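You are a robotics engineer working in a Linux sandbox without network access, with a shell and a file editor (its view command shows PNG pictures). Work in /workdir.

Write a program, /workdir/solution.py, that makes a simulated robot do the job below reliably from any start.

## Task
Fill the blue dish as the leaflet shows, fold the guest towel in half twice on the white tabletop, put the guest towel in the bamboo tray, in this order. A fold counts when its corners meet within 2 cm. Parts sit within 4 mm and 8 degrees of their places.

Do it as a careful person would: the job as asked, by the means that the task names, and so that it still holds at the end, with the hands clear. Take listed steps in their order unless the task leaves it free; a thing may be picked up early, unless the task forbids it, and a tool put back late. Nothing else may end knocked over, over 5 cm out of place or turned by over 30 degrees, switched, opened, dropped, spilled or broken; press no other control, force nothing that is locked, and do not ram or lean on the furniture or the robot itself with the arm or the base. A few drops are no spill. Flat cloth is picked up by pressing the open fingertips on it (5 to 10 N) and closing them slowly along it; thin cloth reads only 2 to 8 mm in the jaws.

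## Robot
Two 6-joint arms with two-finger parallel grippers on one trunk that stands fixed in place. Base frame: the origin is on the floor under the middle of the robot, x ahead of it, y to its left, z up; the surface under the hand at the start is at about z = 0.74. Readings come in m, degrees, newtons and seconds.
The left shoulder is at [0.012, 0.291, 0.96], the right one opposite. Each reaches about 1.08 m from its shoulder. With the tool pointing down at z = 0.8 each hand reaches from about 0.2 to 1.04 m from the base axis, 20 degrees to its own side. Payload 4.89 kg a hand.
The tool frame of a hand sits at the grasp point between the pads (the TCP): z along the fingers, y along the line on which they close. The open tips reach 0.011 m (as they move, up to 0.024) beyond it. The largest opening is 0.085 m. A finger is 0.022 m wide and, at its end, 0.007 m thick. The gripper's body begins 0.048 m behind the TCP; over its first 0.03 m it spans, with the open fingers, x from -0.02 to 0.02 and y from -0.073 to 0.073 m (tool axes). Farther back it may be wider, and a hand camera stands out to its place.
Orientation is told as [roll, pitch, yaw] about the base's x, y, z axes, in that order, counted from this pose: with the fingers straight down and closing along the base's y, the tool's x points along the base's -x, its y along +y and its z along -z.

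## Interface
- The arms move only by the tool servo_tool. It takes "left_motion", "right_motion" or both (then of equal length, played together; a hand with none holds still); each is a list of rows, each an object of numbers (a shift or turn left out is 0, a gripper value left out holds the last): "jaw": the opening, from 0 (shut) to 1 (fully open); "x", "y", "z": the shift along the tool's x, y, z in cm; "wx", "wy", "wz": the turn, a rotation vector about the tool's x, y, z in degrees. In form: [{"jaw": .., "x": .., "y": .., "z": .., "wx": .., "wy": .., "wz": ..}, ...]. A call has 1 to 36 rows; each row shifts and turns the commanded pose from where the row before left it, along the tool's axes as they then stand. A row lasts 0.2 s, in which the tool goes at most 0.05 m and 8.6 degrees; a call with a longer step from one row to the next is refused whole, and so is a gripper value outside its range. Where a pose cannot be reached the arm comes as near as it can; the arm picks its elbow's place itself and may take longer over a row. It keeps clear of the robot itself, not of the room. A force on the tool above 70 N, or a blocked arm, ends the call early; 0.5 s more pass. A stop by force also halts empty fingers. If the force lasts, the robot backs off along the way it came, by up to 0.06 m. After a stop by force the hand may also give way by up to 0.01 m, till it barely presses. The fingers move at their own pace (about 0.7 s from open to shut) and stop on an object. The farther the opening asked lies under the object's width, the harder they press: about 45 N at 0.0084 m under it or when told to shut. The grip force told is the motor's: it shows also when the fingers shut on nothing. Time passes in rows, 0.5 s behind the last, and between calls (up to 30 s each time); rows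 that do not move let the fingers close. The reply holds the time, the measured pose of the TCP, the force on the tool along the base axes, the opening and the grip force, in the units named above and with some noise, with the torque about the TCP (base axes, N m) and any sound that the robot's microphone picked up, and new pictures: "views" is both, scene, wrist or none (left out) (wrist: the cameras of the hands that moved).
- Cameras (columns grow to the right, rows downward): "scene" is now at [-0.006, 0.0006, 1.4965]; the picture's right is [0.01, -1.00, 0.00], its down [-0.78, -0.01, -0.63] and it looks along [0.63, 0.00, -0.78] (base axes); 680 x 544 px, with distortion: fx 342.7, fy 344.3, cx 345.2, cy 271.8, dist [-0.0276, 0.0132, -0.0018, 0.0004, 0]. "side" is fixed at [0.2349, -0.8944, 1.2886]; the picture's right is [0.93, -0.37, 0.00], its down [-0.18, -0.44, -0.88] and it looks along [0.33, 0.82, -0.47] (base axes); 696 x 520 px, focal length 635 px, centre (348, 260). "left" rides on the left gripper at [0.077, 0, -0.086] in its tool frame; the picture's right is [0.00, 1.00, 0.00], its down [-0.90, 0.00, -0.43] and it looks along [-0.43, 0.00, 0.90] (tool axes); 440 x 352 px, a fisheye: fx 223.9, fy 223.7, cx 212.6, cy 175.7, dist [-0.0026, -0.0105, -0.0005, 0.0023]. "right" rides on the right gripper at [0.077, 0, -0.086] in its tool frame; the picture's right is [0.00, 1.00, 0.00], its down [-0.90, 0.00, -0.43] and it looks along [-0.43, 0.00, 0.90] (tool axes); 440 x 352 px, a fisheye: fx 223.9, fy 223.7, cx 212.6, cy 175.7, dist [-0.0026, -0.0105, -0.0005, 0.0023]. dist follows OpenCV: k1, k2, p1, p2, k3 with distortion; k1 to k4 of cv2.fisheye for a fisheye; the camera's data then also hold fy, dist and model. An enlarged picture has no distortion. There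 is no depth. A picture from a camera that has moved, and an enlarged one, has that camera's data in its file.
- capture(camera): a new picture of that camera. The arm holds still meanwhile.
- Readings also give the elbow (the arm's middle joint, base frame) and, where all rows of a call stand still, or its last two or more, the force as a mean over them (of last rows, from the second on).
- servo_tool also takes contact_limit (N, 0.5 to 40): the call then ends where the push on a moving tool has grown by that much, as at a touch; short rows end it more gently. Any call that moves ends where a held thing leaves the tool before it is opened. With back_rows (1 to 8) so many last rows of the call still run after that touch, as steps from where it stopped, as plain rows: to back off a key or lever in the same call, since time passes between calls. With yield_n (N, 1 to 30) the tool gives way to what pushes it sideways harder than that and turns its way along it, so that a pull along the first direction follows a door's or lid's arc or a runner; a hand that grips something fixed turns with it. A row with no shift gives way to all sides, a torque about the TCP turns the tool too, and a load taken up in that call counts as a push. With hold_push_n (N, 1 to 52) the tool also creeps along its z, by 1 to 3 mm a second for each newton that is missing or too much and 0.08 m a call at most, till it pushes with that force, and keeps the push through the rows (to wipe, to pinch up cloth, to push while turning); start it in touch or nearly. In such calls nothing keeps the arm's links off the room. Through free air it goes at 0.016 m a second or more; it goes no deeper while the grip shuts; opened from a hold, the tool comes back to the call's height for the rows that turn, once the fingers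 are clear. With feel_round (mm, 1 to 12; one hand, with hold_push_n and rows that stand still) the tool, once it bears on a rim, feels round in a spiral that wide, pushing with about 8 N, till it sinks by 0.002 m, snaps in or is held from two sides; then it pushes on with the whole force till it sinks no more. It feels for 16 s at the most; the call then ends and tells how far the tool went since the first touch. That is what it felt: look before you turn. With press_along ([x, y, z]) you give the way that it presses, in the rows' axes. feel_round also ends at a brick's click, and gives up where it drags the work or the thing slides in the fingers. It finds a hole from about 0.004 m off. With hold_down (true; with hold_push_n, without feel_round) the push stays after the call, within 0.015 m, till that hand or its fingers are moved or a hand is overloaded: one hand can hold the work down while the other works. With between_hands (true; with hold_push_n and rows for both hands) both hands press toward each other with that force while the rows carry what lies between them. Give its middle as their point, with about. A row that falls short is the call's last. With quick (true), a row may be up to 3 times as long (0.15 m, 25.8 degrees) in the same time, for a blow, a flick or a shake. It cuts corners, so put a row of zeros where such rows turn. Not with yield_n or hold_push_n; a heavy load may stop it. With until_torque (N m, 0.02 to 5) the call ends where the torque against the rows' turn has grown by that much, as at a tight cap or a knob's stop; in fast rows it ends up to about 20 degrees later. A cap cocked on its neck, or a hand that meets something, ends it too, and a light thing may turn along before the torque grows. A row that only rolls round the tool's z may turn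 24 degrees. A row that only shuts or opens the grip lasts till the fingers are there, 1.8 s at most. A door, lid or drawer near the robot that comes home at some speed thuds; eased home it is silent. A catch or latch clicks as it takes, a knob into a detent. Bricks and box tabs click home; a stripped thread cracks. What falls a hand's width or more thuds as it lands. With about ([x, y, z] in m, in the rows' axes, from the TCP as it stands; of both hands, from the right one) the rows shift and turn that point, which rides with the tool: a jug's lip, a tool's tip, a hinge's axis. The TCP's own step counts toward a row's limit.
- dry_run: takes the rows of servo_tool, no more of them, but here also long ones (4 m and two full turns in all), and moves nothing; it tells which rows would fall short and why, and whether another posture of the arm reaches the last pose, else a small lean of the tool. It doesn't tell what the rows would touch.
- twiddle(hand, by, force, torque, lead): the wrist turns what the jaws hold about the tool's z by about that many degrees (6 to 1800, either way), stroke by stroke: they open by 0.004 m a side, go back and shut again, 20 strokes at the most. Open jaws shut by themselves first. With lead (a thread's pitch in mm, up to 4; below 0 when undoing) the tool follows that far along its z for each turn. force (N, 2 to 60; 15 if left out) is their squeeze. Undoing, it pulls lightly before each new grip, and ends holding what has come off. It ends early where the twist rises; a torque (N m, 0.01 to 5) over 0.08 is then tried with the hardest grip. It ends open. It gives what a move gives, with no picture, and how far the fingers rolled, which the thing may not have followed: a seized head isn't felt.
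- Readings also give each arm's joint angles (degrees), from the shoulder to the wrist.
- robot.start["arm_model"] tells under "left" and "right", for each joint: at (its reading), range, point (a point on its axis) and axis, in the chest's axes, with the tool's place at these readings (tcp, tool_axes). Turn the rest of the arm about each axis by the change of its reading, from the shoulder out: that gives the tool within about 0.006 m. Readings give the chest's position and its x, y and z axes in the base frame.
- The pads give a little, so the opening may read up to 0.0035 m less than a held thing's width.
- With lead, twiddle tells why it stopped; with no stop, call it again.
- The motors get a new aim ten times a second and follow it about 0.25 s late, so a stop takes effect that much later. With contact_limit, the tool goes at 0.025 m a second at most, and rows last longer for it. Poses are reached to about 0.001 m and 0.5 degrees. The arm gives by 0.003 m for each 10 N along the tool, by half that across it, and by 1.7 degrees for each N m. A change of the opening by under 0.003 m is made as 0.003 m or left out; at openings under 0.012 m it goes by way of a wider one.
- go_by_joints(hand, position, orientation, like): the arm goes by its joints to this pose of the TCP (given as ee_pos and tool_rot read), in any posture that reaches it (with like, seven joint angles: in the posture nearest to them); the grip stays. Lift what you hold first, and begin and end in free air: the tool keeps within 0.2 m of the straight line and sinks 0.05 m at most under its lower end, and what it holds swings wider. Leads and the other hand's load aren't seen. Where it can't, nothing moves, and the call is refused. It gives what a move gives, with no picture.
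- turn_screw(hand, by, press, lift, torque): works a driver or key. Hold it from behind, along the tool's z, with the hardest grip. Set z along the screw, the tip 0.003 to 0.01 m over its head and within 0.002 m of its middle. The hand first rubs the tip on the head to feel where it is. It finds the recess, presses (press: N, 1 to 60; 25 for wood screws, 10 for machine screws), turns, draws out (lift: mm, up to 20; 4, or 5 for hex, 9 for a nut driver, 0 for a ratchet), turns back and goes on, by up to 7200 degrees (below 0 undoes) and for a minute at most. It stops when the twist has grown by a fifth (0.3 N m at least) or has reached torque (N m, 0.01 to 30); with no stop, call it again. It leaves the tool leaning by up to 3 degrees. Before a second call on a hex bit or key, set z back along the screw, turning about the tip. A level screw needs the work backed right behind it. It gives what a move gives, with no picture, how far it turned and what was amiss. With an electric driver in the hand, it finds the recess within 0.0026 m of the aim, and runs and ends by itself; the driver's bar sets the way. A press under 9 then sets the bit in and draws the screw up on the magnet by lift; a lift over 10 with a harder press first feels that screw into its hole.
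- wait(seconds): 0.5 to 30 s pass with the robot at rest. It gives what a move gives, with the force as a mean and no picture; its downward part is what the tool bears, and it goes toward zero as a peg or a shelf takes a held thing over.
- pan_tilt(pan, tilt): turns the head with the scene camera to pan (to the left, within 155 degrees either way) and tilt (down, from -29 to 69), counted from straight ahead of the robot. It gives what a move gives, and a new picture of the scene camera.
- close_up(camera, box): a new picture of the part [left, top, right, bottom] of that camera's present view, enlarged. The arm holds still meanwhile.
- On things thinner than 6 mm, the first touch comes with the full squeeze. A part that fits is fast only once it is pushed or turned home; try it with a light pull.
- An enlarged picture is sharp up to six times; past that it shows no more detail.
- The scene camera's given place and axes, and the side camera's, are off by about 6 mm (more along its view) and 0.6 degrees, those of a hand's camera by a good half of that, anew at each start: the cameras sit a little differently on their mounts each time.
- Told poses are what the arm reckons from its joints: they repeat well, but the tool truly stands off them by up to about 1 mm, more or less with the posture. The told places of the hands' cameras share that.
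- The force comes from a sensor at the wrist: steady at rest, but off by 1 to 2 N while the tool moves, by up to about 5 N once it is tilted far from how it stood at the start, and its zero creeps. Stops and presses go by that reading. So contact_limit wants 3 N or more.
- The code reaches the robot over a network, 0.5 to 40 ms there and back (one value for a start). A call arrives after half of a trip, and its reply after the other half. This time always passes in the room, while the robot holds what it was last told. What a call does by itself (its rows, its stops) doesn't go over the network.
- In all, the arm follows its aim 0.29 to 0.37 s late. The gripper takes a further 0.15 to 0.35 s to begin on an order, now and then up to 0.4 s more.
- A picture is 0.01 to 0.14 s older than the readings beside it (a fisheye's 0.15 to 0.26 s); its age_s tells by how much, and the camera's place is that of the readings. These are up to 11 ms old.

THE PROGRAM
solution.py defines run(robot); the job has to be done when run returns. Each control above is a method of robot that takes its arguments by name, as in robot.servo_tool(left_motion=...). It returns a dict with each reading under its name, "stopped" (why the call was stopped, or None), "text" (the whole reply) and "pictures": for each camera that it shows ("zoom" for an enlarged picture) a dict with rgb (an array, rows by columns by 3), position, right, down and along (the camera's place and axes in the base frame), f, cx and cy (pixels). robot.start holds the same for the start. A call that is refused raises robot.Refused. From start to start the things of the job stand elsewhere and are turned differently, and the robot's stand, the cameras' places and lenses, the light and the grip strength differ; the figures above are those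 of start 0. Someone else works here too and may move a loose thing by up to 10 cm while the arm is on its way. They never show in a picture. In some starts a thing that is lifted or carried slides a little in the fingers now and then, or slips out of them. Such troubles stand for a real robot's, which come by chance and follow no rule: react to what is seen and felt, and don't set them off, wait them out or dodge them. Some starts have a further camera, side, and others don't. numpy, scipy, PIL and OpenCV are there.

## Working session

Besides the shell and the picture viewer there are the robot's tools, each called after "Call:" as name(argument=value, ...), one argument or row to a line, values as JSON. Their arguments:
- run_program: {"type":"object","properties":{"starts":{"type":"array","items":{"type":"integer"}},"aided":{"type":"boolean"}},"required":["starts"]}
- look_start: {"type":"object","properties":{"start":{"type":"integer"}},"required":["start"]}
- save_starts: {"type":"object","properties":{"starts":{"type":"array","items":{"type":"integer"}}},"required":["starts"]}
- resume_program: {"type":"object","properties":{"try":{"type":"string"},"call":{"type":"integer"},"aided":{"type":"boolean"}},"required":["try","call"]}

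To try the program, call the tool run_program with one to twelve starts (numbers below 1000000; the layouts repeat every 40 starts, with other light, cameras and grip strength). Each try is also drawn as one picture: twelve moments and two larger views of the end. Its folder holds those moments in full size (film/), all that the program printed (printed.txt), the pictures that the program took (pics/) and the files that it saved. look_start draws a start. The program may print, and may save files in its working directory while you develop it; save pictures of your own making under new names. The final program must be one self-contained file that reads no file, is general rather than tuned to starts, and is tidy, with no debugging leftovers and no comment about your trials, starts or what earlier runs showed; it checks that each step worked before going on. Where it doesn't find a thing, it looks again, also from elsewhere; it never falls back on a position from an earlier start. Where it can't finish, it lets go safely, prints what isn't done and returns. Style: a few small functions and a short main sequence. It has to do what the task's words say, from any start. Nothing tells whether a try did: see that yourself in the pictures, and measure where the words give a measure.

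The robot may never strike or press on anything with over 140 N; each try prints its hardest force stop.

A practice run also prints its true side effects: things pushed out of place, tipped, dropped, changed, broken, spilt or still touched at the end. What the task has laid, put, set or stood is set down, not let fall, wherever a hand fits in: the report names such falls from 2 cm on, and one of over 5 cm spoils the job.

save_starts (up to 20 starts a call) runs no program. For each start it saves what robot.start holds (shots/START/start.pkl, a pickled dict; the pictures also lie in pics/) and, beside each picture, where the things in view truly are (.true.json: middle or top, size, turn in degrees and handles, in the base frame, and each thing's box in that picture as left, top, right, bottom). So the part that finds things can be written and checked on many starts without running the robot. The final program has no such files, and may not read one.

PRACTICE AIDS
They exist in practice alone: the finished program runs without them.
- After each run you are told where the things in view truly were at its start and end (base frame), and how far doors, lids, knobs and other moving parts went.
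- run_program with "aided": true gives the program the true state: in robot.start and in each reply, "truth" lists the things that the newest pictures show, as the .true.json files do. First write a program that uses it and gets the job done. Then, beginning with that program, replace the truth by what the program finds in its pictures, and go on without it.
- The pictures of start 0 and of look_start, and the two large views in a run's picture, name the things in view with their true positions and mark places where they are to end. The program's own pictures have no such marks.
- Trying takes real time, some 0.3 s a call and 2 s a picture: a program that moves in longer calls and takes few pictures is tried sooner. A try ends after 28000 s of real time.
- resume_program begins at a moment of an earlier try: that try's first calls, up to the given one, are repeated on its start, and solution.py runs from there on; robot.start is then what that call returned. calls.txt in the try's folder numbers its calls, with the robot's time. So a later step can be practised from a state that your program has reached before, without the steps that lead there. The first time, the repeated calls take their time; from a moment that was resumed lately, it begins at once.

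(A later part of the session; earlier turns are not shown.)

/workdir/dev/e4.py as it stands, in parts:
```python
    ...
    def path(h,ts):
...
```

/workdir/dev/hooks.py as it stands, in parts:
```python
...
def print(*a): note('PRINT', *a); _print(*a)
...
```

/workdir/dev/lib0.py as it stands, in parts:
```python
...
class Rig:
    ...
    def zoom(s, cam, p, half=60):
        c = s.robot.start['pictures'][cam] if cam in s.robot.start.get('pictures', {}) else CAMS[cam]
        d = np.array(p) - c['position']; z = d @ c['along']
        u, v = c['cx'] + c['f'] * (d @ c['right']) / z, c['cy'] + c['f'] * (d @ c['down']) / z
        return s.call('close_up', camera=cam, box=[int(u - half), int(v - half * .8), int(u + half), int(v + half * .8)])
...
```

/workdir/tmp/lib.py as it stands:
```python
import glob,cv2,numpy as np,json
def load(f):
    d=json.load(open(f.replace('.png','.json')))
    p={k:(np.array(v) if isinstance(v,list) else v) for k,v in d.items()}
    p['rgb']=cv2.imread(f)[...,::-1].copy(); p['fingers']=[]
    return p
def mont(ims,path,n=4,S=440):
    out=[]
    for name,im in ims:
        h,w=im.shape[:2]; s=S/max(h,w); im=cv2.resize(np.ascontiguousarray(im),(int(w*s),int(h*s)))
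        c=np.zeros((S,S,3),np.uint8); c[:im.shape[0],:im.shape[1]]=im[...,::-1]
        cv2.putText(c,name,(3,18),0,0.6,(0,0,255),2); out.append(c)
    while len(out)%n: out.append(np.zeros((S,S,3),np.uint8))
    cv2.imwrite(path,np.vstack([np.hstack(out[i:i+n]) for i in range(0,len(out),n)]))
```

Call:
run_program(
  starts=[167,264,213,240,272,30],
)

```text
start 167: the program ran to its end; ended at 370 s after 198 calls; force stops 0; side effects: none; picture: runs/047_start167/film.png
truly, at the start (base frame, m): guest dish middle [0.464, -0.47, 0.748], turned 60.0 degrees; slatted drainer middle [0.708, -0.415, 0.748], turned -84.0 degrees; guest soap middle [0.608, -0.32, 0.751], turned 71.0 degrees; guest nailbrush middle [0.587, -0.438, 0.754], turned 52.0 degrees; guest towel middle [0.606, -0.043, 0.743], its own corners [[0.422, 0.142, 0.743], [0.509, -0.27, 0.743], [0.781, -0.224, 0.743], [0.694, 0.188, 0.743]], 100% lying open; white tabletop top [0.72, -0.05, 0.74], turned -90.0 degrees; bamboo tray top [0.58, 0.335, 0.745], turned -90.0 degrees; bamboo tray middle [0.58, 0.335, 0.751], turned -90.0 degrees
truly, at the end (base frame, m): guest dish middle [0.464, -0.47, 0.748], turned 60.0 degrees; slatted drainer middle [0.453, -0.49, 0.753], turned 60.0 degrees; guest soap middle [0.453, -0.49, 0.773], turned 60.0 degrees; guest nailbrush middle [0.489, -0.428, 0.759], turned 60.0 degrees; guest towel middle [0.574, 0.339, 0.757], its own corners [[0.504, 0.245, 0.768], [0.51, 0.242, 0.748], [0.507, 0.243, 0.754], [0.511, 0.237, 0.758]], 26% lying open; white tabletop top [0.72, -0.05, 0.74], turned -90.0 degrees; bamboo tray top [0.58, 0.335, 0.745], turned -90.0 degrees

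start 264: the program ran to its end; ended at 374 s after 190 calls; force stops 0; side effects: none; picture: runs/047_start264/film.png
truly, at the start (base frame, m): guest dish middle [0.531, -0.17, 0.748], turned -92.0 degrees; slatted drainer middle [0.633, -0.167, 0.748], turned 16.0 degrees; guest soap middle [0.753, -0.264, 0.751], turned 154.0 degrees; guest nailbrush middle [0.792, -0.37, 0.754], turned -98.0 degrees; guest towel middle [0.69, 0.099, 0.743], its own corners [[0.522, 0.298, 0.743], [0.575, -0.12, 0.743], [0.85, -0.096, 0.743], [0.797, 0.322, 0.743]], 100% lying open; white tabletop top [0.82, 0.1, 0.74], turned -90.0 degrees; bamboo tray top [0.68, 0.485, 0.745], turned -90.0 degrees; bamboo tray middle [0.68, 0.485, 0.751], turned -90.0 degrees; leaflet middle [0.975, -0.09, 0.873], turned -87.0 degrees
truly, at the end (base frame, m): guest dish middle [0.531, -0.17, 0.748], turned -91.0 degrees; slatted drainer middle [0.531, -0.146, 0.753], turned 88.0 degrees; guest soap middle [0.531, -0.147, 0.773], turned -91.0 degrees; guest nailbrush middle [0.528, -0.218, 0.759], turned -91.0 degrees; guest towel middle [0.675, 0.492, 0.758], its own corners [[0.612, 0.394, 0.769], [0.614, 0.394, 0.748], [0.611, 0.394, 0.754], [0.619, 0.387, 0.758]], 26% lying open; white tabletop top [0.82, 0.1, 0.74], turned -90.0 degrees; bamboo tray top [0.68, 0.485, 0.745], turned -90.0 degrees

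start 213: the program ran to its end; ended at 381 s after 190 calls; force stops 0; side effects: none; picture: runs/047_start213/film.png
truly, at the start (base frame, m): guest dish middle [0.636, -0.3, 0.748], turned -95.0 degrees; slatted drainer middle [0.735, -0.171, 0.748], turned 65.0 degrees; guest soap middle [0.88, -0.298, 0.751], turned -53.0 degrees; guest nailbrush middle [0.743, -0.269, 0.754], turned 45.0 degrees; guest towel middle [0.739, 0.126, 0.743], its own corners [[0.567, 0.322, 0.743], [0.628, -0.095, 0.743], [0.903, -0.066, 0.743], [0.841, 0.351, 0.743]], 100% lying open; white tabletop top [0.87, 0.1, 0.74], turned -90.0 degrees; bamboo tray top [0.73, 0.485, 0.745], turned -90.0 degrees; bamboo tray middle [0.73, 0.485, 0.751], turned -90.0 degrees
truly, at the end (base frame, m): guest dish middle [0.637, -0.3, 0.748], turned -95.0 degrees; slatted drainer middle [0.639, -0.277, 0.753], turned 85.0 degrees; guest soap middle [0.639, -0.276, 0.773], turned 85.0 degrees; guest nailbrush middle [0.632, -0.348, 0.759], turned 85.0 degrees; guest towel middle [0.725, 0.488, 0.757], its own corners [[0.658, 0.391, 0.769], [0.661, 0.391, 0.748], [0.658, 0.389, 0.754], [0.664, 0.385, 0.758]], 26% lying open; white tabletop top [0.87, 0.1, 0.74], turned -90.0 degrees; bamboo tray top [0.73, 0.485, 0.745], turned -90.0 degrees

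start 240: the program ran to its end; ended at 400 s after 209 calls; force stops 0; side effects: none; picture: runs/047_start240/film.png
truly, at the start (base frame, m): guest dish middle [0.462, -0.348, 0.748], turned -84.0 degrees; slatted drainer middle [0.561, -0.303, 0.748], turned 93.0 degrees; guest soap middle [0.716, -0.311, 0.751], turned -67.0 degrees; guest nailbrush middle [0.64, -0.495, 0.754], turned -67.0 degrees; guest towel middle [0.637, 0.018, 0.743], its own corners [[0.47, 0.218, 0.743], [0.522, -0.2, 0.743], [0.797, -0.177, 0.743], [0.745, 0.24, 0.743]], 100% lying open; white tabletop top [0.72, 0.0, 0.74], turned -90.0 degrees; bamboo tray top [0.58, 0.385, 0.745], turned -90.0 degrees; bamboo tray middle [0.58, 0.385, 0.751], turned -90.0 degrees
truly, at the end (base frame, m): guest dish middle [0.462, -0.348, 0.748], turned -84.0 degrees; slatted drainer middle [0.46, -0.325, 0.753], turned -84.0 degrees; guest soap middle [0.46, -0.326, 0.773], turned -84.0 degrees; guest nailbrush middle [0.467, -0.396, 0.759], turned -84.0 degrees; guest towel middle [0.574, 0.389, 0.757], its own corners [[0.501, 0.295, 0.767], [0.51, 0.293, 0.748], [0.506, 0.293, 0.754], [0.506, 0.287, 0.759]], 27% lying open; white tabletop top [0.72, 0.0, 0.74], turned -90.0 degrees; bamboo tray top [0.58, 0.385, 0.745], turned -90.0 degrees
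Trying again: the drainer is not in the fingers

start 272: the program ran to its end; ended at 395 s after 209 calls; force stops 0; side effects: none; picture: runs/047_start272/film.png
truly, at the start (base frame, m): guest dish middle [0.668, -0.23, 0.748], turned -77.0 degrees; slatted drainer middle [0.812, -0.156, 0.748], turned 179.0 degrees; guest soap middle [0.792, -0.274, 0.751], turned 105.0 degrees; guest nailbrush middle [0.78, -0.386, 0.754], turned 131.0 degrees; guest towel middle [0.72, 0.116, 0.743], its own corners [[0.543, 0.307, 0.743], [0.614, -0.108, 0.743], [0.888, -0.072, 0.743], [0.817, 0.343, 0.743]], 100% lying open; white tabletop top [0.82, 0.1, 0.74], turned -90.0 degrees; bamboo tray top [0.68, 0.485, 0.745], turned -90.0 degrees; leaflet middle [1.013, -0.165, 0.873], turned -101.0 degrees; bamboo tray middle [0.68, 0.485, 0.751], turned -90.0 degrees
truly, at the end (base frame, m): guest dish middle [0.668, -0.23, 0.748], turned -77.0 degrees; slatted drainer middle [0.663, -0.206, 0.753], turned 103.0 degrees; guest soap middle [0.663, -0.206, 0.773], turned 103.0 degrees; guest nailbrush middle [0.68, -0.277, 0.759], turned 103.0 degrees; guest towel middle [0.672, 0.49, 0.757], its own corners [[0.6, 0.396, 0.769], [0.605, 0.396, 0.748], [0.601, 0.396, 0.754], [0.603, 0.388, 0.759]], 26% lying open; white tabletop top [0.82, 0.1, 0.74], turned -90.0 degrees; bamboo tray top [0.68, 0.485, 0.745], turned -90.0 degrees
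Trying again: the soap is not in the fingers

start 30: the program ran to its end; ended at 378 s after 194 calls; force stops 0; side effects: none; picture: runs/047_start30/film.png
truly, at the start (base frame, m): guest dish middle [0.611, -0.289, 0.748], turned 53.0 degrees; slatted drainer middle [0.743, -0.172, 0.748], turned -81.0 degrees; guest soap middle [0.838, -0.215, 0.751], turned 20.0 degrees; guest nailbrush middle [0.733, -0.35, 0.754], turned 156.0 degrees; guest towel middle [0.757, 0.11, 0.743], its own corners [[0.576, 0.297, 0.743], [0.656, -0.116, 0.743], [0.929, -0.074, 0.743], [0.849, 0.339, 0.743]], 100% lying open; white tabletop top [0.87, 0.1, 0.74], turned -90.0 degrees; bamboo tray top [0.73, 0.485, 0.745], turned -90.0 degrees; bamboo tray middle [0.73, 0.485, 0.751], turned -90.0 degrees; leaflet middle [1.057, -0.153, 0.873], turned -96.0 degrees
truly, at the end (base frame, m): guest dish middle [0.611, -0.289, 0.748], turned 53.0 degrees; slatted drainer middle [0.597, -0.307, 0.753], turned 53.0 degrees; guest soap middle [0.597, -0.307, 0.773], turned 53.0 degrees; guest nailbrush middle [0.639, -0.25, 0.759], turned -127.0 degrees; guest towel middle [0.724, 0.49, 0.758], its own corners [[0.656, 0.395, 0.769], [0.66, 0.393, 0.748], [0.658, 0.393, 0.754], [0.662, 0.387, 0.758]], 26% lying open; white tabletop top [0.87, 0.1, 0.74], turned -90.0 degrees; bamboo tray top [0.73, 0.485, 0.745], turned -90.0 degrees
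```

```bash
cd /workdir; cp solution.py good/solution_047.py; cat > tmp/meas2.py <<'E'
"""stdin: pasted 'start N' and 'truly, at the end' lines"""
import re,sys,itertools,numpy as np
s=None
for line in sys.stdin:
    m=re.match(r'start (\d+)',line)
    if m: s=m.group(1)
    if 'at the end' in line:
        def g(n):
            m=re.search(n+r' middle \[([^\]]*)\], turned (-?[\d.]+)',line); return np.array(eval(m.group(1)))*1000,float(m.group(2))
        d,y=g('guest dish'); u=np.array([np.cos(np.radians(y)),np.sin(np.radians(y))])
        P=[g(n) for n in('slatted drainer','guest soap','guest nailbrush')]
        e=[np.linalg.norm(p[:2]-d[:2]-u*a) for (p,_),a in zip(P,(-23.4,-23.4,48.4))]
        C=np.array(eval(re.search(r'own corners (\[\[.*?\]\])',line).group(1)))*1000; Q=list(itertools.combinations(C,2))
        print(s,np.round(e,1),max(abs((t-y+90)%180-90) for _,t in P),'%.1f %.1f'%(max(np.linalg.norm((a-b)[:2]) for a,b in Q),max(np.linalg.norm(a-b) for a,b in Q)))
E
```

```text
(no output)
```

Call:
run_program(
  starts=[520,521,522,523,524,525,526,527,528,529,530,531],
)

```text
start 520: the program ran to its end; ended at 491 s after 257 calls; force stops 0; side effects: none; picture: runs/048_start520/film.png
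truly, at the start (base frame, m): guest dish middle [0.462, -0.348, 0.748], turned -84.0 degrees; slatted drainer middle [0.561, -0.303, 0.748], turned 93.0 degrees; guest soap middle [0.716, -0.311, 0.751], turned -67.0 degrees; guest nailbrush middle [0.64, -0.495, 0.754], turned -67.0 degrees; guest towel middle [0.637, 0.018, 0.743], its own corners [[0.47, 0.218, 0.743], [0.522, -0.2, 0.743], [0.797, -0.177, 0.743], [0.745, 0.24, 0.743]], 100% lying open; white tabletop top [0.72, 0.0, 0.74], turned -90.0 degrees; bamboo tray top [0.58, 0.385, 0.745], turned -90.0 degrees; bamboo tray middle [0.58, 0.385, 0.751], turned -90.0 degrees
truly, at the end (base frame, m): guest dish middle [0.462, -0.348, 0.748], turned -84.0 degrees; slatted drainer middle [0.459, -0.324, 0.753], turned 96.0 degrees; guest soap middle [0.46, -0.325, 0.773], turned -84.0 degrees; guest nailbrush middle [0.467, -0.396, 0.759], turned -84.0 degrees; guest towel middle [0.574, 0.381, 0.758], its own corners [[0.506, 0.29, 0.769], [0.512, 0.279, 0.748], [0.51, 0.28, 0.754], [0.511, 0.28, 0.76]], 26% lying open; white tabletop top [0.72, 0.0, 0.74], turned -90.0 degrees; bamboo tray top [0.58, 0.385, 0.745], turned -90.0 degrees
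Trying again: stopped in row 6 (right hand): the held thing left the tool; the commanded pose is now the measured one
Trying again: stopped in row 6 (right hand): the held thing left the tool; the commanded pose is now the measured one
Trying again: stopped in row 6 (right hand): the held thing left the tool; the commanded pose is now the measured one
Trying again: the nailbrush is not in the fingers

start 521: the program ran to its end; ended at 384 s after 194 calls; force stops 0; side effects: none; picture: runs/048_start521/film.png
truly, at the start (base frame, m): guest dish middle [0.625, -0.335, 0.748], turned -80.0 degrees; slatted drainer middle [0.762, -0.271, 0.748], turned -36.0 degrees; guest soap middle [0.811, -0.5, 0.751], turned 130.0 degrees; guest nailbrush middle [0.854, -0.27, 0.754], turned 165.0 degrees; guest towel middle [0.74, -0.001, 0.743], its own corners [[0.571, 0.198, 0.743], [0.625, -0.22, 0.743], [0.9, -0.196, 0.743], [0.847, 0.222, 0.743]], 100% lying open; white tabletop top [0.87, 0.0, 0.74], turned -90.0 degrees; bamboo tray top [0.73, 0.385, 0.745], turned -90.0 degrees; bamboo tray middle [0.73, 0.385, 0.751], turned -90.0 degrees
truly, at the end (base frame, m): guest dish middle [0.625, -0.335, 0.748], turned -80.0 degrees; slatted drainer middle [0.621, -0.311, 0.753], turned -80.0 degrees; guest soap middle [0.622, -0.312, 0.773], turned 100.0 degrees; guest nailbrush middle [0.634, -0.382, 0.759], turned 100.0 degrees; guest towel middle [0.725, 0.392, 0.758], its own corners [[0.661, 0.294, 0.769], [0.66, 0.294, 0.748], [0.657, 0.293, 0.754], [0.668, 0.288, 0.759]], 26% lying open; white tabletop top [0.87, 0.0, 0.74], turned -90.0 degrees; bamboo tray top [0.73, 0.385, 0.745], turned -90.0 degrees

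start 522: the program ran to its end; ended at 343 s after 184 calls; force stops 0; side effects: none; picture: runs/048_start522/film.png
truly, at the start (base frame, m): guest dish middle [0.537, -0.417, 0.748], turned 70.0 degrees; slatted drainer middle [0.785, -0.249, 0.748], turned 144.0 degrees; guest soap middle [0.5, -0.276, 0.751], turned -163.0 degrees; guest nailbrush middle [0.673, -0.313, 0.754], turned -122.0 degrees; guest towel middle [0.599, 0.076, 0.743], its own corners [[0.439, 0.281, 0.743], [0.477, -0.138, 0.743], [0.753, -0.124, 0.743], [0.715, 0.295, 0.743]], 100% lying open; white tabletop top [0.77, 0.05, 0.74], turned -90.0 degrees; bamboo tray top [0.63, 0.435, 0.745], turned -90.0 degrees
truly, at the end (base frame, m): guest dish middle [0.537, -0.417, 0.748], turned 70.0 degrees; slatted drainer middle [0.528, -0.439, 0.753], turned -110.0 degrees; guest soap middle [0.528, -0.438, 0.773], turned -110.0 degrees; guest nailbrush middle [0.554, -0.372, 0.759], turned -111.0 degrees; guest towel middle [0.622, 0.433, 0.757], its own corners [[0.55, 0.344, 0.768], [0.557, 0.334, 0.748], [0.553, 0.333, 0.754], [0.558, 0.333, 0.759]], 26% lying open; white tabletop top [0.77, 0.05, 0.74], turned -90.0 degrees; bamboo tray top [0.63, 0.435, 0.745], turned -90.0 degrees

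start 523: the program ran to its end; ended at 371 s after 194 calls; force stops 0; side effects: none; picture: runs/048_start523/film.png
truly, at the start (base frame, m): guest dish middle [0.579, -0.284, 0.748], turned -170.0 degrees; slatted drainer middle [0.806, -0.357, 0.748], turned -49.0 degrees; guest soap middle [0.757, -0.528, 0.751], turned -43.0 degrees; guest nailbrush middle [0.772, -0.256, 0.754], turned -41.0 degrees; guest towel middle [0.69, -0.001, 0.743], its own corners [[0.521, 0.198, 0.743], [0.575, -0.22, 0.743], [0.85, -0.196, 0.743], [0.797, 0.222, 0.743]], 100% lying open; white tabletop top [0.82, 0.0, 0.74], turned -90.0 degrees; bamboo tray top [0.68, 0.385, 0.745], turned -90.0 degrees; bamboo tray middle [0.68, 0.385, 0.751], turned -90.0 degrees
truly, at the end (base frame, m): guest dish middle [0.579, -0.284, 0.748], turned -170.0 degrees; slatted drainer middle [0.603, -0.28, 0.753], turned 11.0 degrees; guest soap middle [0.603, -0.28, 0.773], turned 10.0 degrees; guest nailbrush middle [0.531, -0.293, 0.759], turned 10.0 degrees; guest towel middle [0.672, 0.39, 0.758], its own corners [[0.598, 0.3, 0.769], [0.609, 0.293, 0.748], [0.602, 0.292, 0.754], [0.603, 0.29, 0.759]], 27% lying open; white tabletop top [0.82, 0.0, 0.74], turned -90.0 degrees; bamboo tray top [0.68, 0.385, 0.745], turned -90.0 degrees

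start 524: the program ran to its end; ended at 375 s after 198 calls; force stops 0; side effects: none; picture: runs/048_start524/film.png
truly, at the start (base frame, m): guest dish middle [0.627, -0.428, 0.748], turned 171.0 degrees; slatted drainer middle [0.768, -0.341, 0.748], turned 93.0 degrees; guest soap middle [0.868, -0.37, 0.751], turned -74.0 degrees; guest nailbrush middle [0.72, -0.527, 0.754], turned 33.0 degrees; guest towel middle [0.715, -0.028, 0.743], its own corners [[0.554, 0.176, 0.743], [0.594, -0.243, 0.743], [0.87, -0.227, 0.743], [0.829, 0.191, 0.743]], 100% lying open; white tabletop top [0.87, -0.05, 0.74], turned -90.0 degrees; bamboo tray top [0.73, 0.335, 0.745], turned -90.0 degrees; bamboo tray middle [0.73, 0.335, 0.751], turned -90.0 degrees
truly, at the end (base frame, m): guest dish middle [0.627, -0.428, 0.748], turned 171.0 degrees; slatted drainer middle [0.651, -0.432, 0.753], turned 171.0 degrees; guest soap middle [0.65, -0.432, 0.773], turned -9.0 degrees; guest nailbrush middle [0.581, -0.42, 0.759], turned -9.0 degrees; guest towel middle [0.725, 0.336, 0.757], its own corners [[0.659, 0.236, 0.769], [0.664, 0.238, 0.748], [0.662, 0.237, 0.754], [0.663, 0.231, 0.759]], 27% lying open; white tabletop top [0.87, -0.05, 0.74], turned -90.0 degrees; bamboo tray top [0.73, 0.335, 0.745], turned -90.0 degrees

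start 525: the program ran to its end; ended at 375 s after 190 calls; force stops 0; side effects: none; picture: runs/048_start525/film.png
truly, at the start (base frame, m): guest dish middle [0.687, -0.36, 0.748], turned 52.0 degrees; slatted drainer middle [0.771, -0.196, 0.748], turned -167.0 degrees; guest soap middle [0.945, -0.158, 0.751], turned 134.0 degrees; guest nailbrush middle [0.806, -0.352, 0.754], turned 5.0 degrees; guest towel middle [0.782, 0.11, 0.743], its own corners [[0.627, 0.319, 0.743], [0.655, -0.101, 0.743], [0.931, -0.094, 0.743], [0.903, 0.326, 0.743]], 100% lying open; white tabletop top [0.92, 0.1, 0.74], turned -90.0 degrees; bamboo tray top [0.78, 0.485, 0.745], turned -90.0 degrees
truly, at the end (base frame, m): guest dish middle [0.687, -0.36, 0.748], turned 52.0 degrees; slatted drainer middle [0.674, -0.379, 0.753], turned -128.0 degrees; guest soap middle [0.673, -0.379, 0.773], turned -127.0 degrees; guest nailbrush middle [0.719, -0.321, 0.759], turned 53.0 degrees; guest towel middle [0.773, 0.479, 0.758], its own corners [[0.701, 0.388, 0.77], [0.711, 0.379, 0.752], [0.708, 0.38, 0.758], [0.706, 0.378, 0.764]], 26% lying open; white tabletop top [0.92, 0.1, 0.74], turned -90.0 degrees; bamboo tray top [0.78, 0.485, 0.745], turned -90.0 degrees
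Stopped: the towel does not lie in the tray. Not done: put the towel in the tray.

start 526: the program ran to its end; ended at 394 s after 190 calls; force stops 0; side effects: none; picture: runs/048_start526/film.png
truly, at the start (base frame, m): guest dish middle [0.623, -0.224, 0.748], turned -90.0 degrees; slatted drainer middle [0.815, -0.47, 0.748], turned 75.0 degrees; guest soap middle [0.911, -0.382, 0.751], turned 136.0 degrees; guest nailbrush middle [0.795, -0.273, 0.754], turned 117.0 degrees; guest towel middle [0.831, 0.063, 0.743], its own corners [[0.661, 0.261, 0.743], [0.717, -0.156, 0.743], [0.992, -0.13, 0.743], [0.936, 0.287, 0.743]], 100% lying open; white tabletop top [0.92, 0.05, 0.74], turned -90.0 degrees; bamboo tray top [0.78, 0.435, 0.745], turned -90.0 degrees; bamboo tray middle [0.78, 0.435, 0.751], turned -90.0 degrees
truly, at the end (base frame, m): guest dish middle [0.623, -0.224, 0.748], turned -90.0 degrees; slatted drainer middle [0.623, -0.198, 0.753], turned 90.0 degrees; guest soap middle [0.624, -0.2, 0.773], turned -91.0 degrees; guest nailbrush middle [0.622, -0.271, 0.759], turned -91.0 degrees; guest towel middle [0.775, 0.437, 0.757], its own corners [[0.709, 0.341, 0.768], [0.716, 0.335, 0.748], [0.713, 0.334, 0.754], [0.712, 0.333, 0.759]], 27% lying open; white tabletop top [0.92, 0.05, 0.74], turned -90.0 degrees; bamboo tray top [0.78, 0.435, 0.745], turned -90.0 degrees

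start 527: the program ran to its end; ended at 432 s after 229 calls; force stops 0; side effects: none; picture: runs/048_start527/film.png
truly, at the start (base frame, m): guest dish middle [0.464, -0.47, 0.748], turned 60.0 degrees; slatted drainer middle [0.708, -0.415, 0.748], turned -84.0 degrees; guest soap middle [0.608, -0.32, 0.751], turned 71.0 degrees; guest nailbrush middle [0.587, -0.438, 0.754], turned 52.0 degrees; guest towel middle [0.606, -0.043, 0.743], its own corners [[0.422, 0.142, 0.743], [0.509, -0.27, 0.743], [0.781, -0.224, 0.743], [0.694, 0.188, 0.743]], 100% lying open; white tabletop top [0.72, -0.05, 0.74], turned -90.0 degrees; bamboo tray top [0.58, 0.335, 0.745], turned -90.0 degrees; leaflet middle [0.939, -0.375, 0.873], turned -91.0 degrees
truly, at the end (base frame, m): guest dish middle [0.464, -0.47, 0.748], turned 60.0 degrees; slatted drainer middle [0.451, -0.492, 0.753], turned 60.0 degrees; guest soap middle [0.452, -0.49, 0.773], turned 60.0 degrees; guest nailbrush middle [0.488, -0.427, 0.759], turned 60.0 degrees; guest towel middle [0.591, -0.016, 0.743], its own corners [[0.425, 0.186, 0.743], [0.473, -0.232, 0.743], [0.748, -0.213, 0.743], [0.701, 0.206, 0.743]], 100% lying open; white tabletop top [0.72, -0.05, 0.74], turned -90.0 degrees; bamboo tray top [0.58, 0.335, 0.745], turned -90.0 degrees
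Trying again: the towel is not where it was
Trying again: the towel is not where it was
Trying again: the towel is not where it was
Trying again: the towel is not where it was
Trying again: the towel is not where it was
Trying again: the towel is not where it was
Trying again: the towel is not where it was
Trying again: the towel is not where it was
Stopped: the towel is not folded twice. Not done: fold the towel twice, put the towel in the tray.

start 528: the program ran to its end; ended at 410 s after 214 calls; force stops 0; side effects: none; picture: runs/048_start528/film.png
truly, at the start (base frame, m): guest dish middle [0.605, -0.273, 0.748], turned 179.0 degrees; slatted drainer middle [0.706, -0.457, 0.748], turned 132.0 degrees; guest soap middle [0.745, -0.205, 0.751], turned -100.0 degrees; guest nailbrush middle [0.842, -0.24, 0.754], turned -65.0 degrees; guest towel middle [0.745, 0.05, 0.743], its own corners [[0.571, 0.244, 0.743], [0.636, -0.172, 0.743], [0.91, -0.14, 0.743], [0.845, 0.276, 0.743]], 100% lying open; white tabletop top [0.82, 0.05, 0.74], turned -90.0 degrees; bamboo tray top [0.68, 0.435, 0.745], turned -90.0 degrees; bamboo tray middle [0.68, 0.435, 0.751], turned -90.0 degrees
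truly, at the end (base frame, m): guest dish middle [0.605, -0.273, 0.748], turned 179.0 degrees; slatted drainer middle [0.63, -0.275, 0.753], turned 179.0 degrees; guest soap middle [0.628, -0.275, 0.773], turned 178.0 degrees; guest nailbrush middle [0.558, -0.272, 0.759], turned -2.0 degrees; guest towel middle [0.674, 0.442, 0.758], its own corners [[0.61, 0.344, 0.769], [0.614, 0.341, 0.748], [0.613, 0.341, 0.754], [0.616, 0.338, 0.759]], 26% lying open; white tabletop top [0.82, 0.05, 0.74], turned -90.0 degrees; bamboo tray top [0.68, 0.435, 0.745], turned -90.0 degrees
Trying again: the drainer is not in the fingers

start 529: the program ran to its end; ended at 371 s after 202 calls; force stops 0; side effects: none; picture: runs/048_start529/film.png
truly, at the start (base frame, m): guest dish middle [0.768, -0.255, 0.748], turned 26.0 degrees; slatted drainer middle [0.802, -0.456, 0.748], turned -32.0 degrees; guest soap middle [0.91, -0.379, 0.751], turned 59.0 degrees; guest nailbrush middle [0.567, -0.32, 0.754], turned -26.0 degrees; guest towel middle [0.771, 0.079, 0.743], its own corners [[0.597, 0.273, 0.743], [0.662, -0.143, 0.743], [0.937, -0.111, 0.743], [0.871, 0.305, 0.743]], 100% lying open; white tabletop top [0.87, 0.05, 0.74], turned -90.0 degrees; bamboo tray top [0.73, 0.435, 0.745], turned -90.0 degrees; bamboo tray middle [0.73, 0.435, 0.751], turned -90.0 degrees
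truly, at the end (base frame, m): guest dish middle [0.964, -0.129, 0.748], turned 30.0 degrees; slatted drainer middle [0.943, -0.141, 0.753], turned 30.0 degrees; guest soap middle [1.009, -0.129, 0.771], turned 23.0 degrees; guest nailbrush middle [1.022, -0.055, 0.756], turned 29.0 degrees; guest towel middle [0.771, 0.079, 0.743], its own corners [[0.597, 0.273, 0.743], [0.662, -0.143, 0.743], [0.935, -0.105, 0.743], [0.871, 0.305, 0.743]], 100% lying open; white tabletop top [0.87, 0.05, 0.74], turned -90.0 degrees; bamboo tray top [0.73, 0.435, 0.745], turned -90.0 degrees
Trying again: the drainer has slipped out
Trying again: stopped in row 6 (right hand): the held thing left the tool; the commanded pose is now the measured one
Trying again: the dish is not where it was
Stopped: the nailbrush is not to be seen. Not done: fill the dish, fold the towel twice, put the towel in the tray.

start 530: the program ran to its end; ended at 380 s after 192 calls; force stops 0; side effects: none; picture: runs/048_start530/film.png
truly, at the start (base frame, m): guest dish middle [0.682, -0.456, 0.748], turned -101.0 degrees; slatted drainer middle [0.582, -0.324, 0.748], turned -174.0 degrees; guest soap middle [0.859, -0.349, 0.751], turned 15.0 degrees; guest nailbrush middle [0.847, -0.443, 0.754], turned -87.0 degrees; guest towel middle [0.716, -0.043, 0.743], its own corners [[0.549, 0.156, 0.743], [0.601, -0.261, 0.743], [0.876, -0.238, 0.743], [0.824, 0.18, 0.743]], 100% lying open; white tabletop top [0.87, -0.05, 0.74], turned -90.0 degrees; bamboo tray top [0.73, 0.335, 0.745], turned -90.0 degrees
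truly, at the end (base frame, m): guest dish middle [0.682, -0.456, 0.748], turned -101.0 degrees; slatted drainer middle [0.687, -0.434, 0.753], turned -102.0 degrees; guest soap middle [0.687, -0.434, 0.773], turned 78.0 degrees; guest nailbrush middle [0.674, -0.504, 0.759], turned 79.0 degrees; guest towel middle [0.722, 0.338, 0.758], its own corners [[0.648, 0.25, 0.769], [0.655, 0.243, 0.748], [0.653, 0.243, 0.754], [0.65, 0.24, 0.759]], 27% lying open; white tabletop top [0.87, -0.05, 0.74], turned -90.0 degrees; bamboo tray top [0.73, 0.335, 0.745], turned -90.0 degrees

start 531: the program ran to its end; ended at 487 s after 240 calls; force stops 0; side effects: none; picture: runs/048_start531/film.png
truly, at the start (base frame, m): guest dish middle [0.591, -0.276, 0.748], turned -2.0 degrees; slatted drainer middle [0.843, -0.292, 0.748], turned 118.0 degrees; guest soap middle [0.734, -0.311, 0.751], turned -68.0 degrees; guest nailbrush middle [0.669, -0.395, 0.754], turned 77.0 degrees; guest towel middle [0.673, 0.022, 0.743], its own corners [[0.499, 0.216, 0.743], [0.564, -0.2, 0.743], [0.839, -0.168, 0.743], [0.773, 0.248, 0.743]], 100% lying open; white tabletop top [0.82, 0.0, 0.74], turned -90.0 degrees; bamboo tray top [0.68, 0.385, 0.745], turned -90.0 degrees; bamboo tray middle [0.68, 0.385, 0.751], turned -90.0 degrees
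truly, at the end (base frame, m): guest dish middle [0.591, -0.276, 0.748], turned -2.0 degrees; slatted drainer middle [0.568, -0.274, 0.753], turned 178.0 degrees; guest soap middle [0.566, -0.274, 0.773], turned -2.0 degrees; guest nailbrush middle [0.64, -0.277, 0.759], turned -2.0 degrees; guest towel middle [0.676, 0.386, 0.757], its own corners [[0.612, 0.285, 0.768], [0.618, 0.287, 0.748], [0.617, 0.285, 0.754], [0.615, 0.281, 0.759]], 28% lying open; white tabletop top [0.82, 0.0, 0.74], turned -90.0 degrees; bamboo tray top [0.68, 0.385, 0.745], turned -90.0 degrees
Trying again: the soap is not in the fingers
Trying again: the soap is not in the fingers
Trying again: the soap is not in the fingers
```

View /workdir/runs/048_start529/film.png

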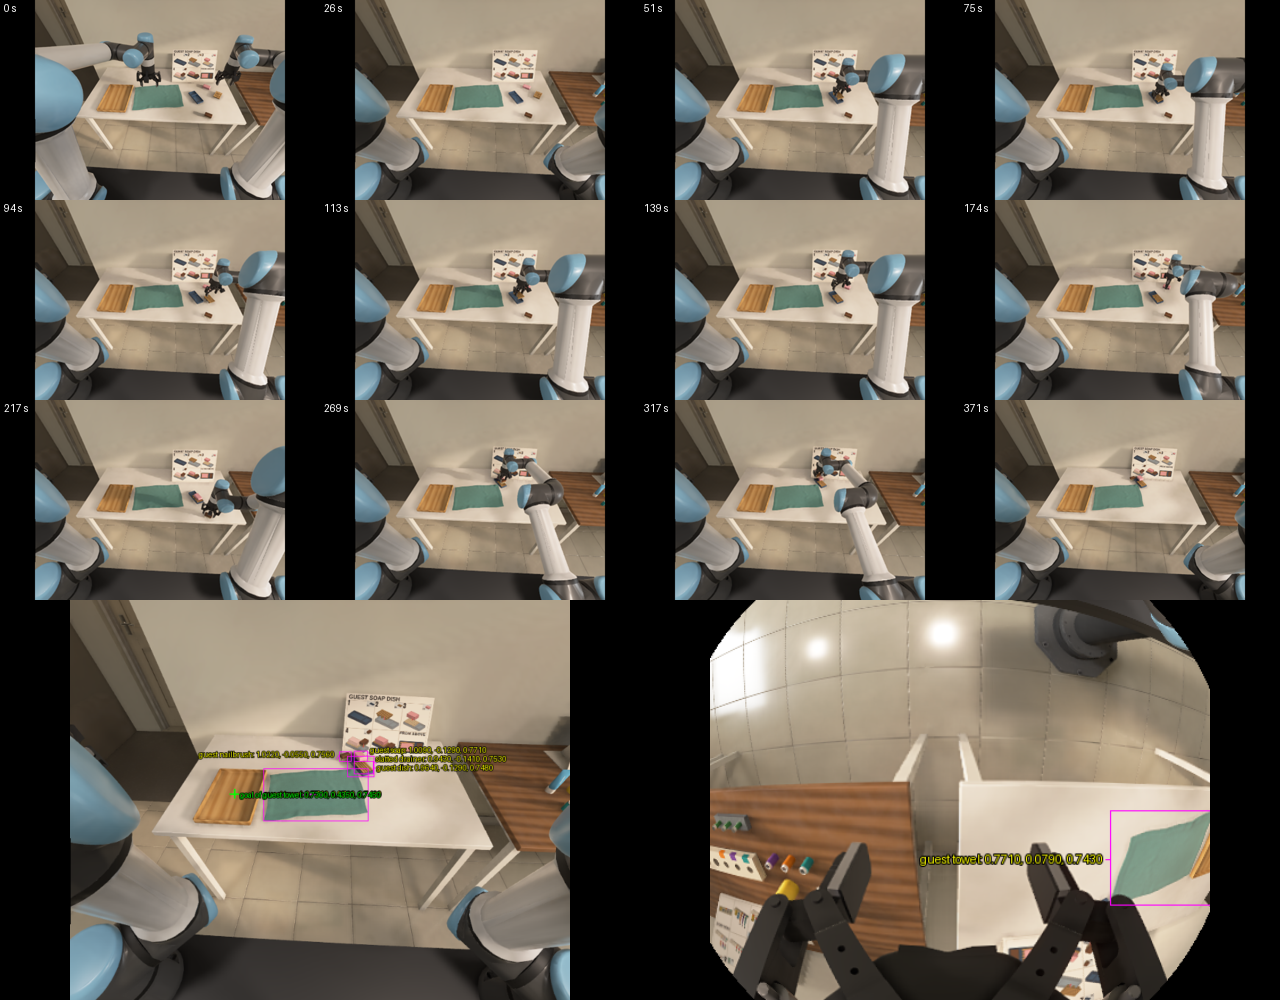

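```bash
cd /workdir; cat > tmp/sheet.py <<'E'
import sys; sys.path.insert(0,'tmp')
from lib import *
run,a,b,n,S=sys.argv[1],int(sys.argv[2]),int(sys.argv[3]),int(sys.argv[4]),int(sys.argv[5])
fs=[f for f in sorted(glob.glob(f'runs/{run}/pics/*zoom.png')) if a<=int(f.split('/')[-1][:3])<=b]
print([f.split('/')[-1][:3] for f in fs])
mont([(f.split('/')[-1][:3],load(f)['rgb']) for f in fs],'tmp/a.png',n,S)
E
python3 tmp/sheet.py 048_start529 18 999 8 200; cat runs/048_start529/printed.txt
```

```text
['020', '022', '025', '034', '038', '045', '047', '049', '066', '068', '078', '087', '089', '092', '095', '097', '109', '111', '119', '127', '129', '133', '135', '137', '145', '147', '150', '152', '159', '162', '164', '166', '169', '171', '185', '187', '195', '199', '204', '211', '213', '217', '219', '222', '226', '229']
Trying again: the drainer has slipped out
Trying again: stopped in row 6 (right hand): the held thing left the tool; the commanded pose is now the measured one
Trying again: the dish is not where it was
Stopped: the nailbrush is not to be seen. Not done: fill the dish, fold the towel twice, put the towel in the tray.
```

View /workdir/tmp/a.png

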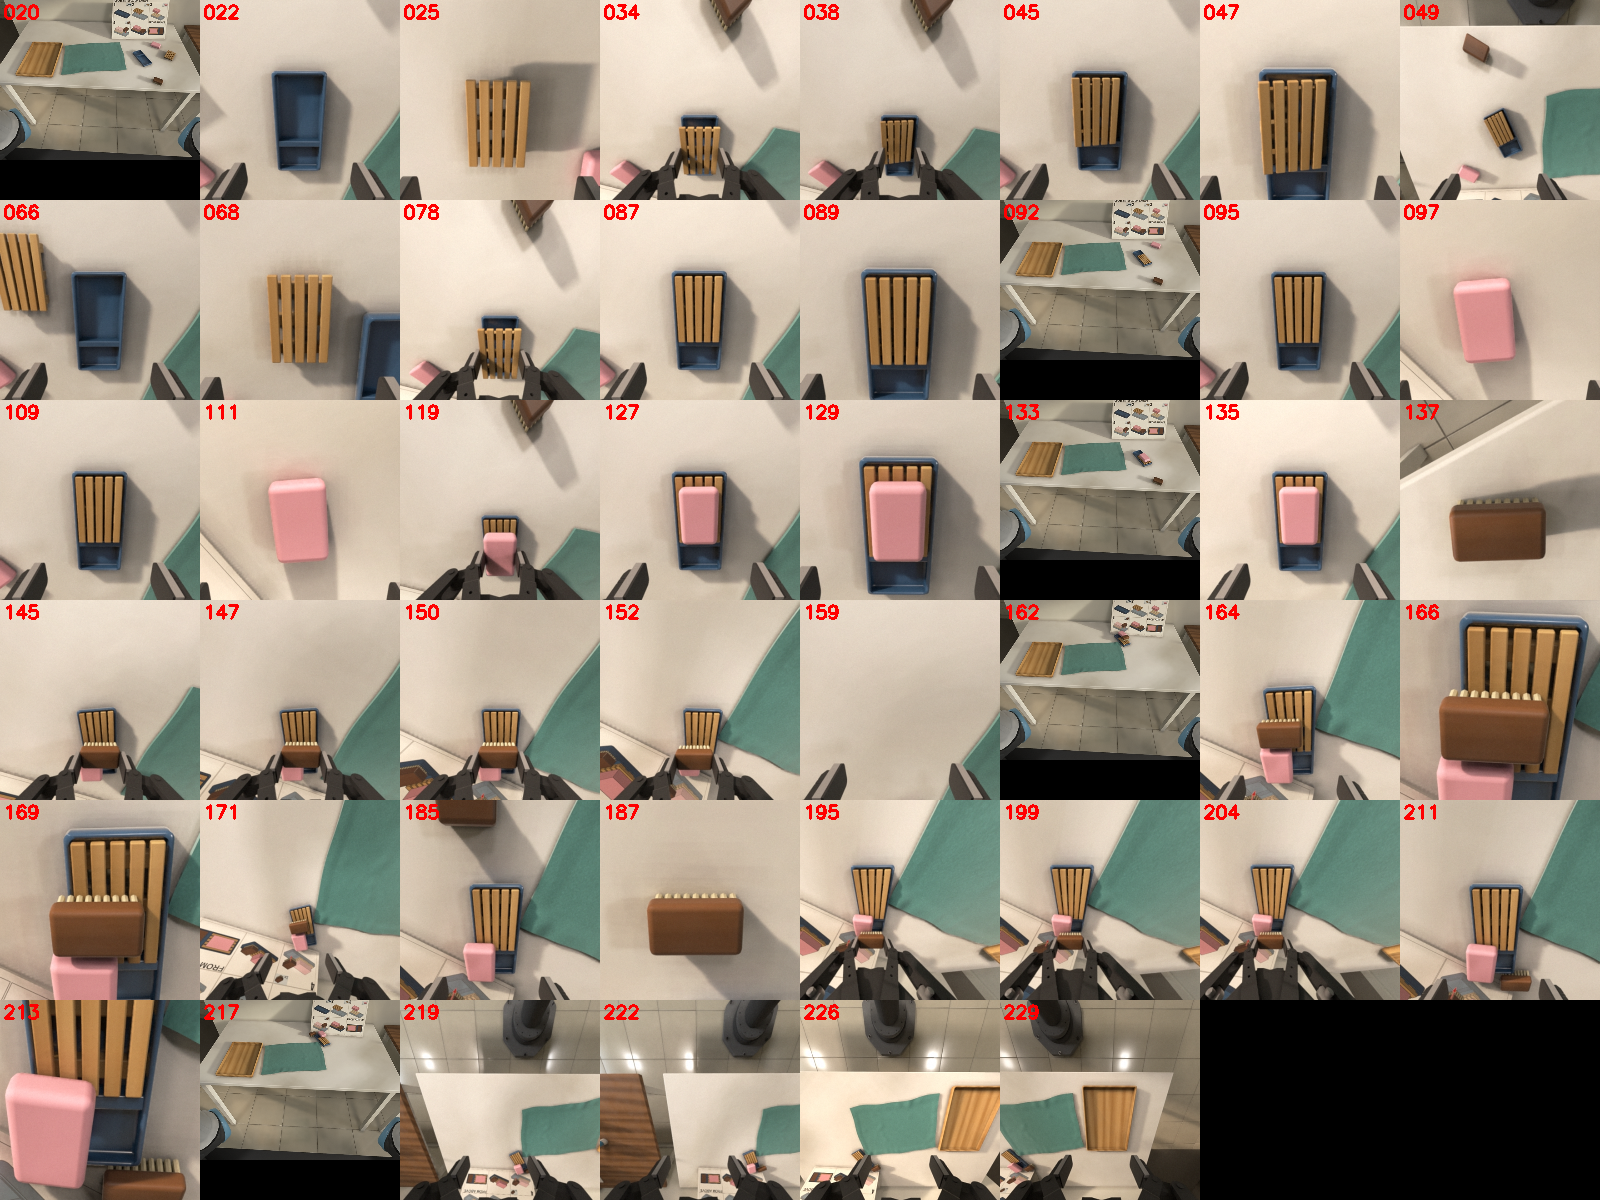

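```bash
cd /workdir; python3 tmp/sheet.py 048_start527 125 175 6 260; cp tmp/a.png tmp/b.png; python3 tmp/sheet.py 048_start525 185 999 4 400
```

```text
['125', '128', '130', '142', '145', '149', '157', '160', '164', '172', '174']
['185', '187', '190', '192', '195', '199', '213', '215', '217']
```

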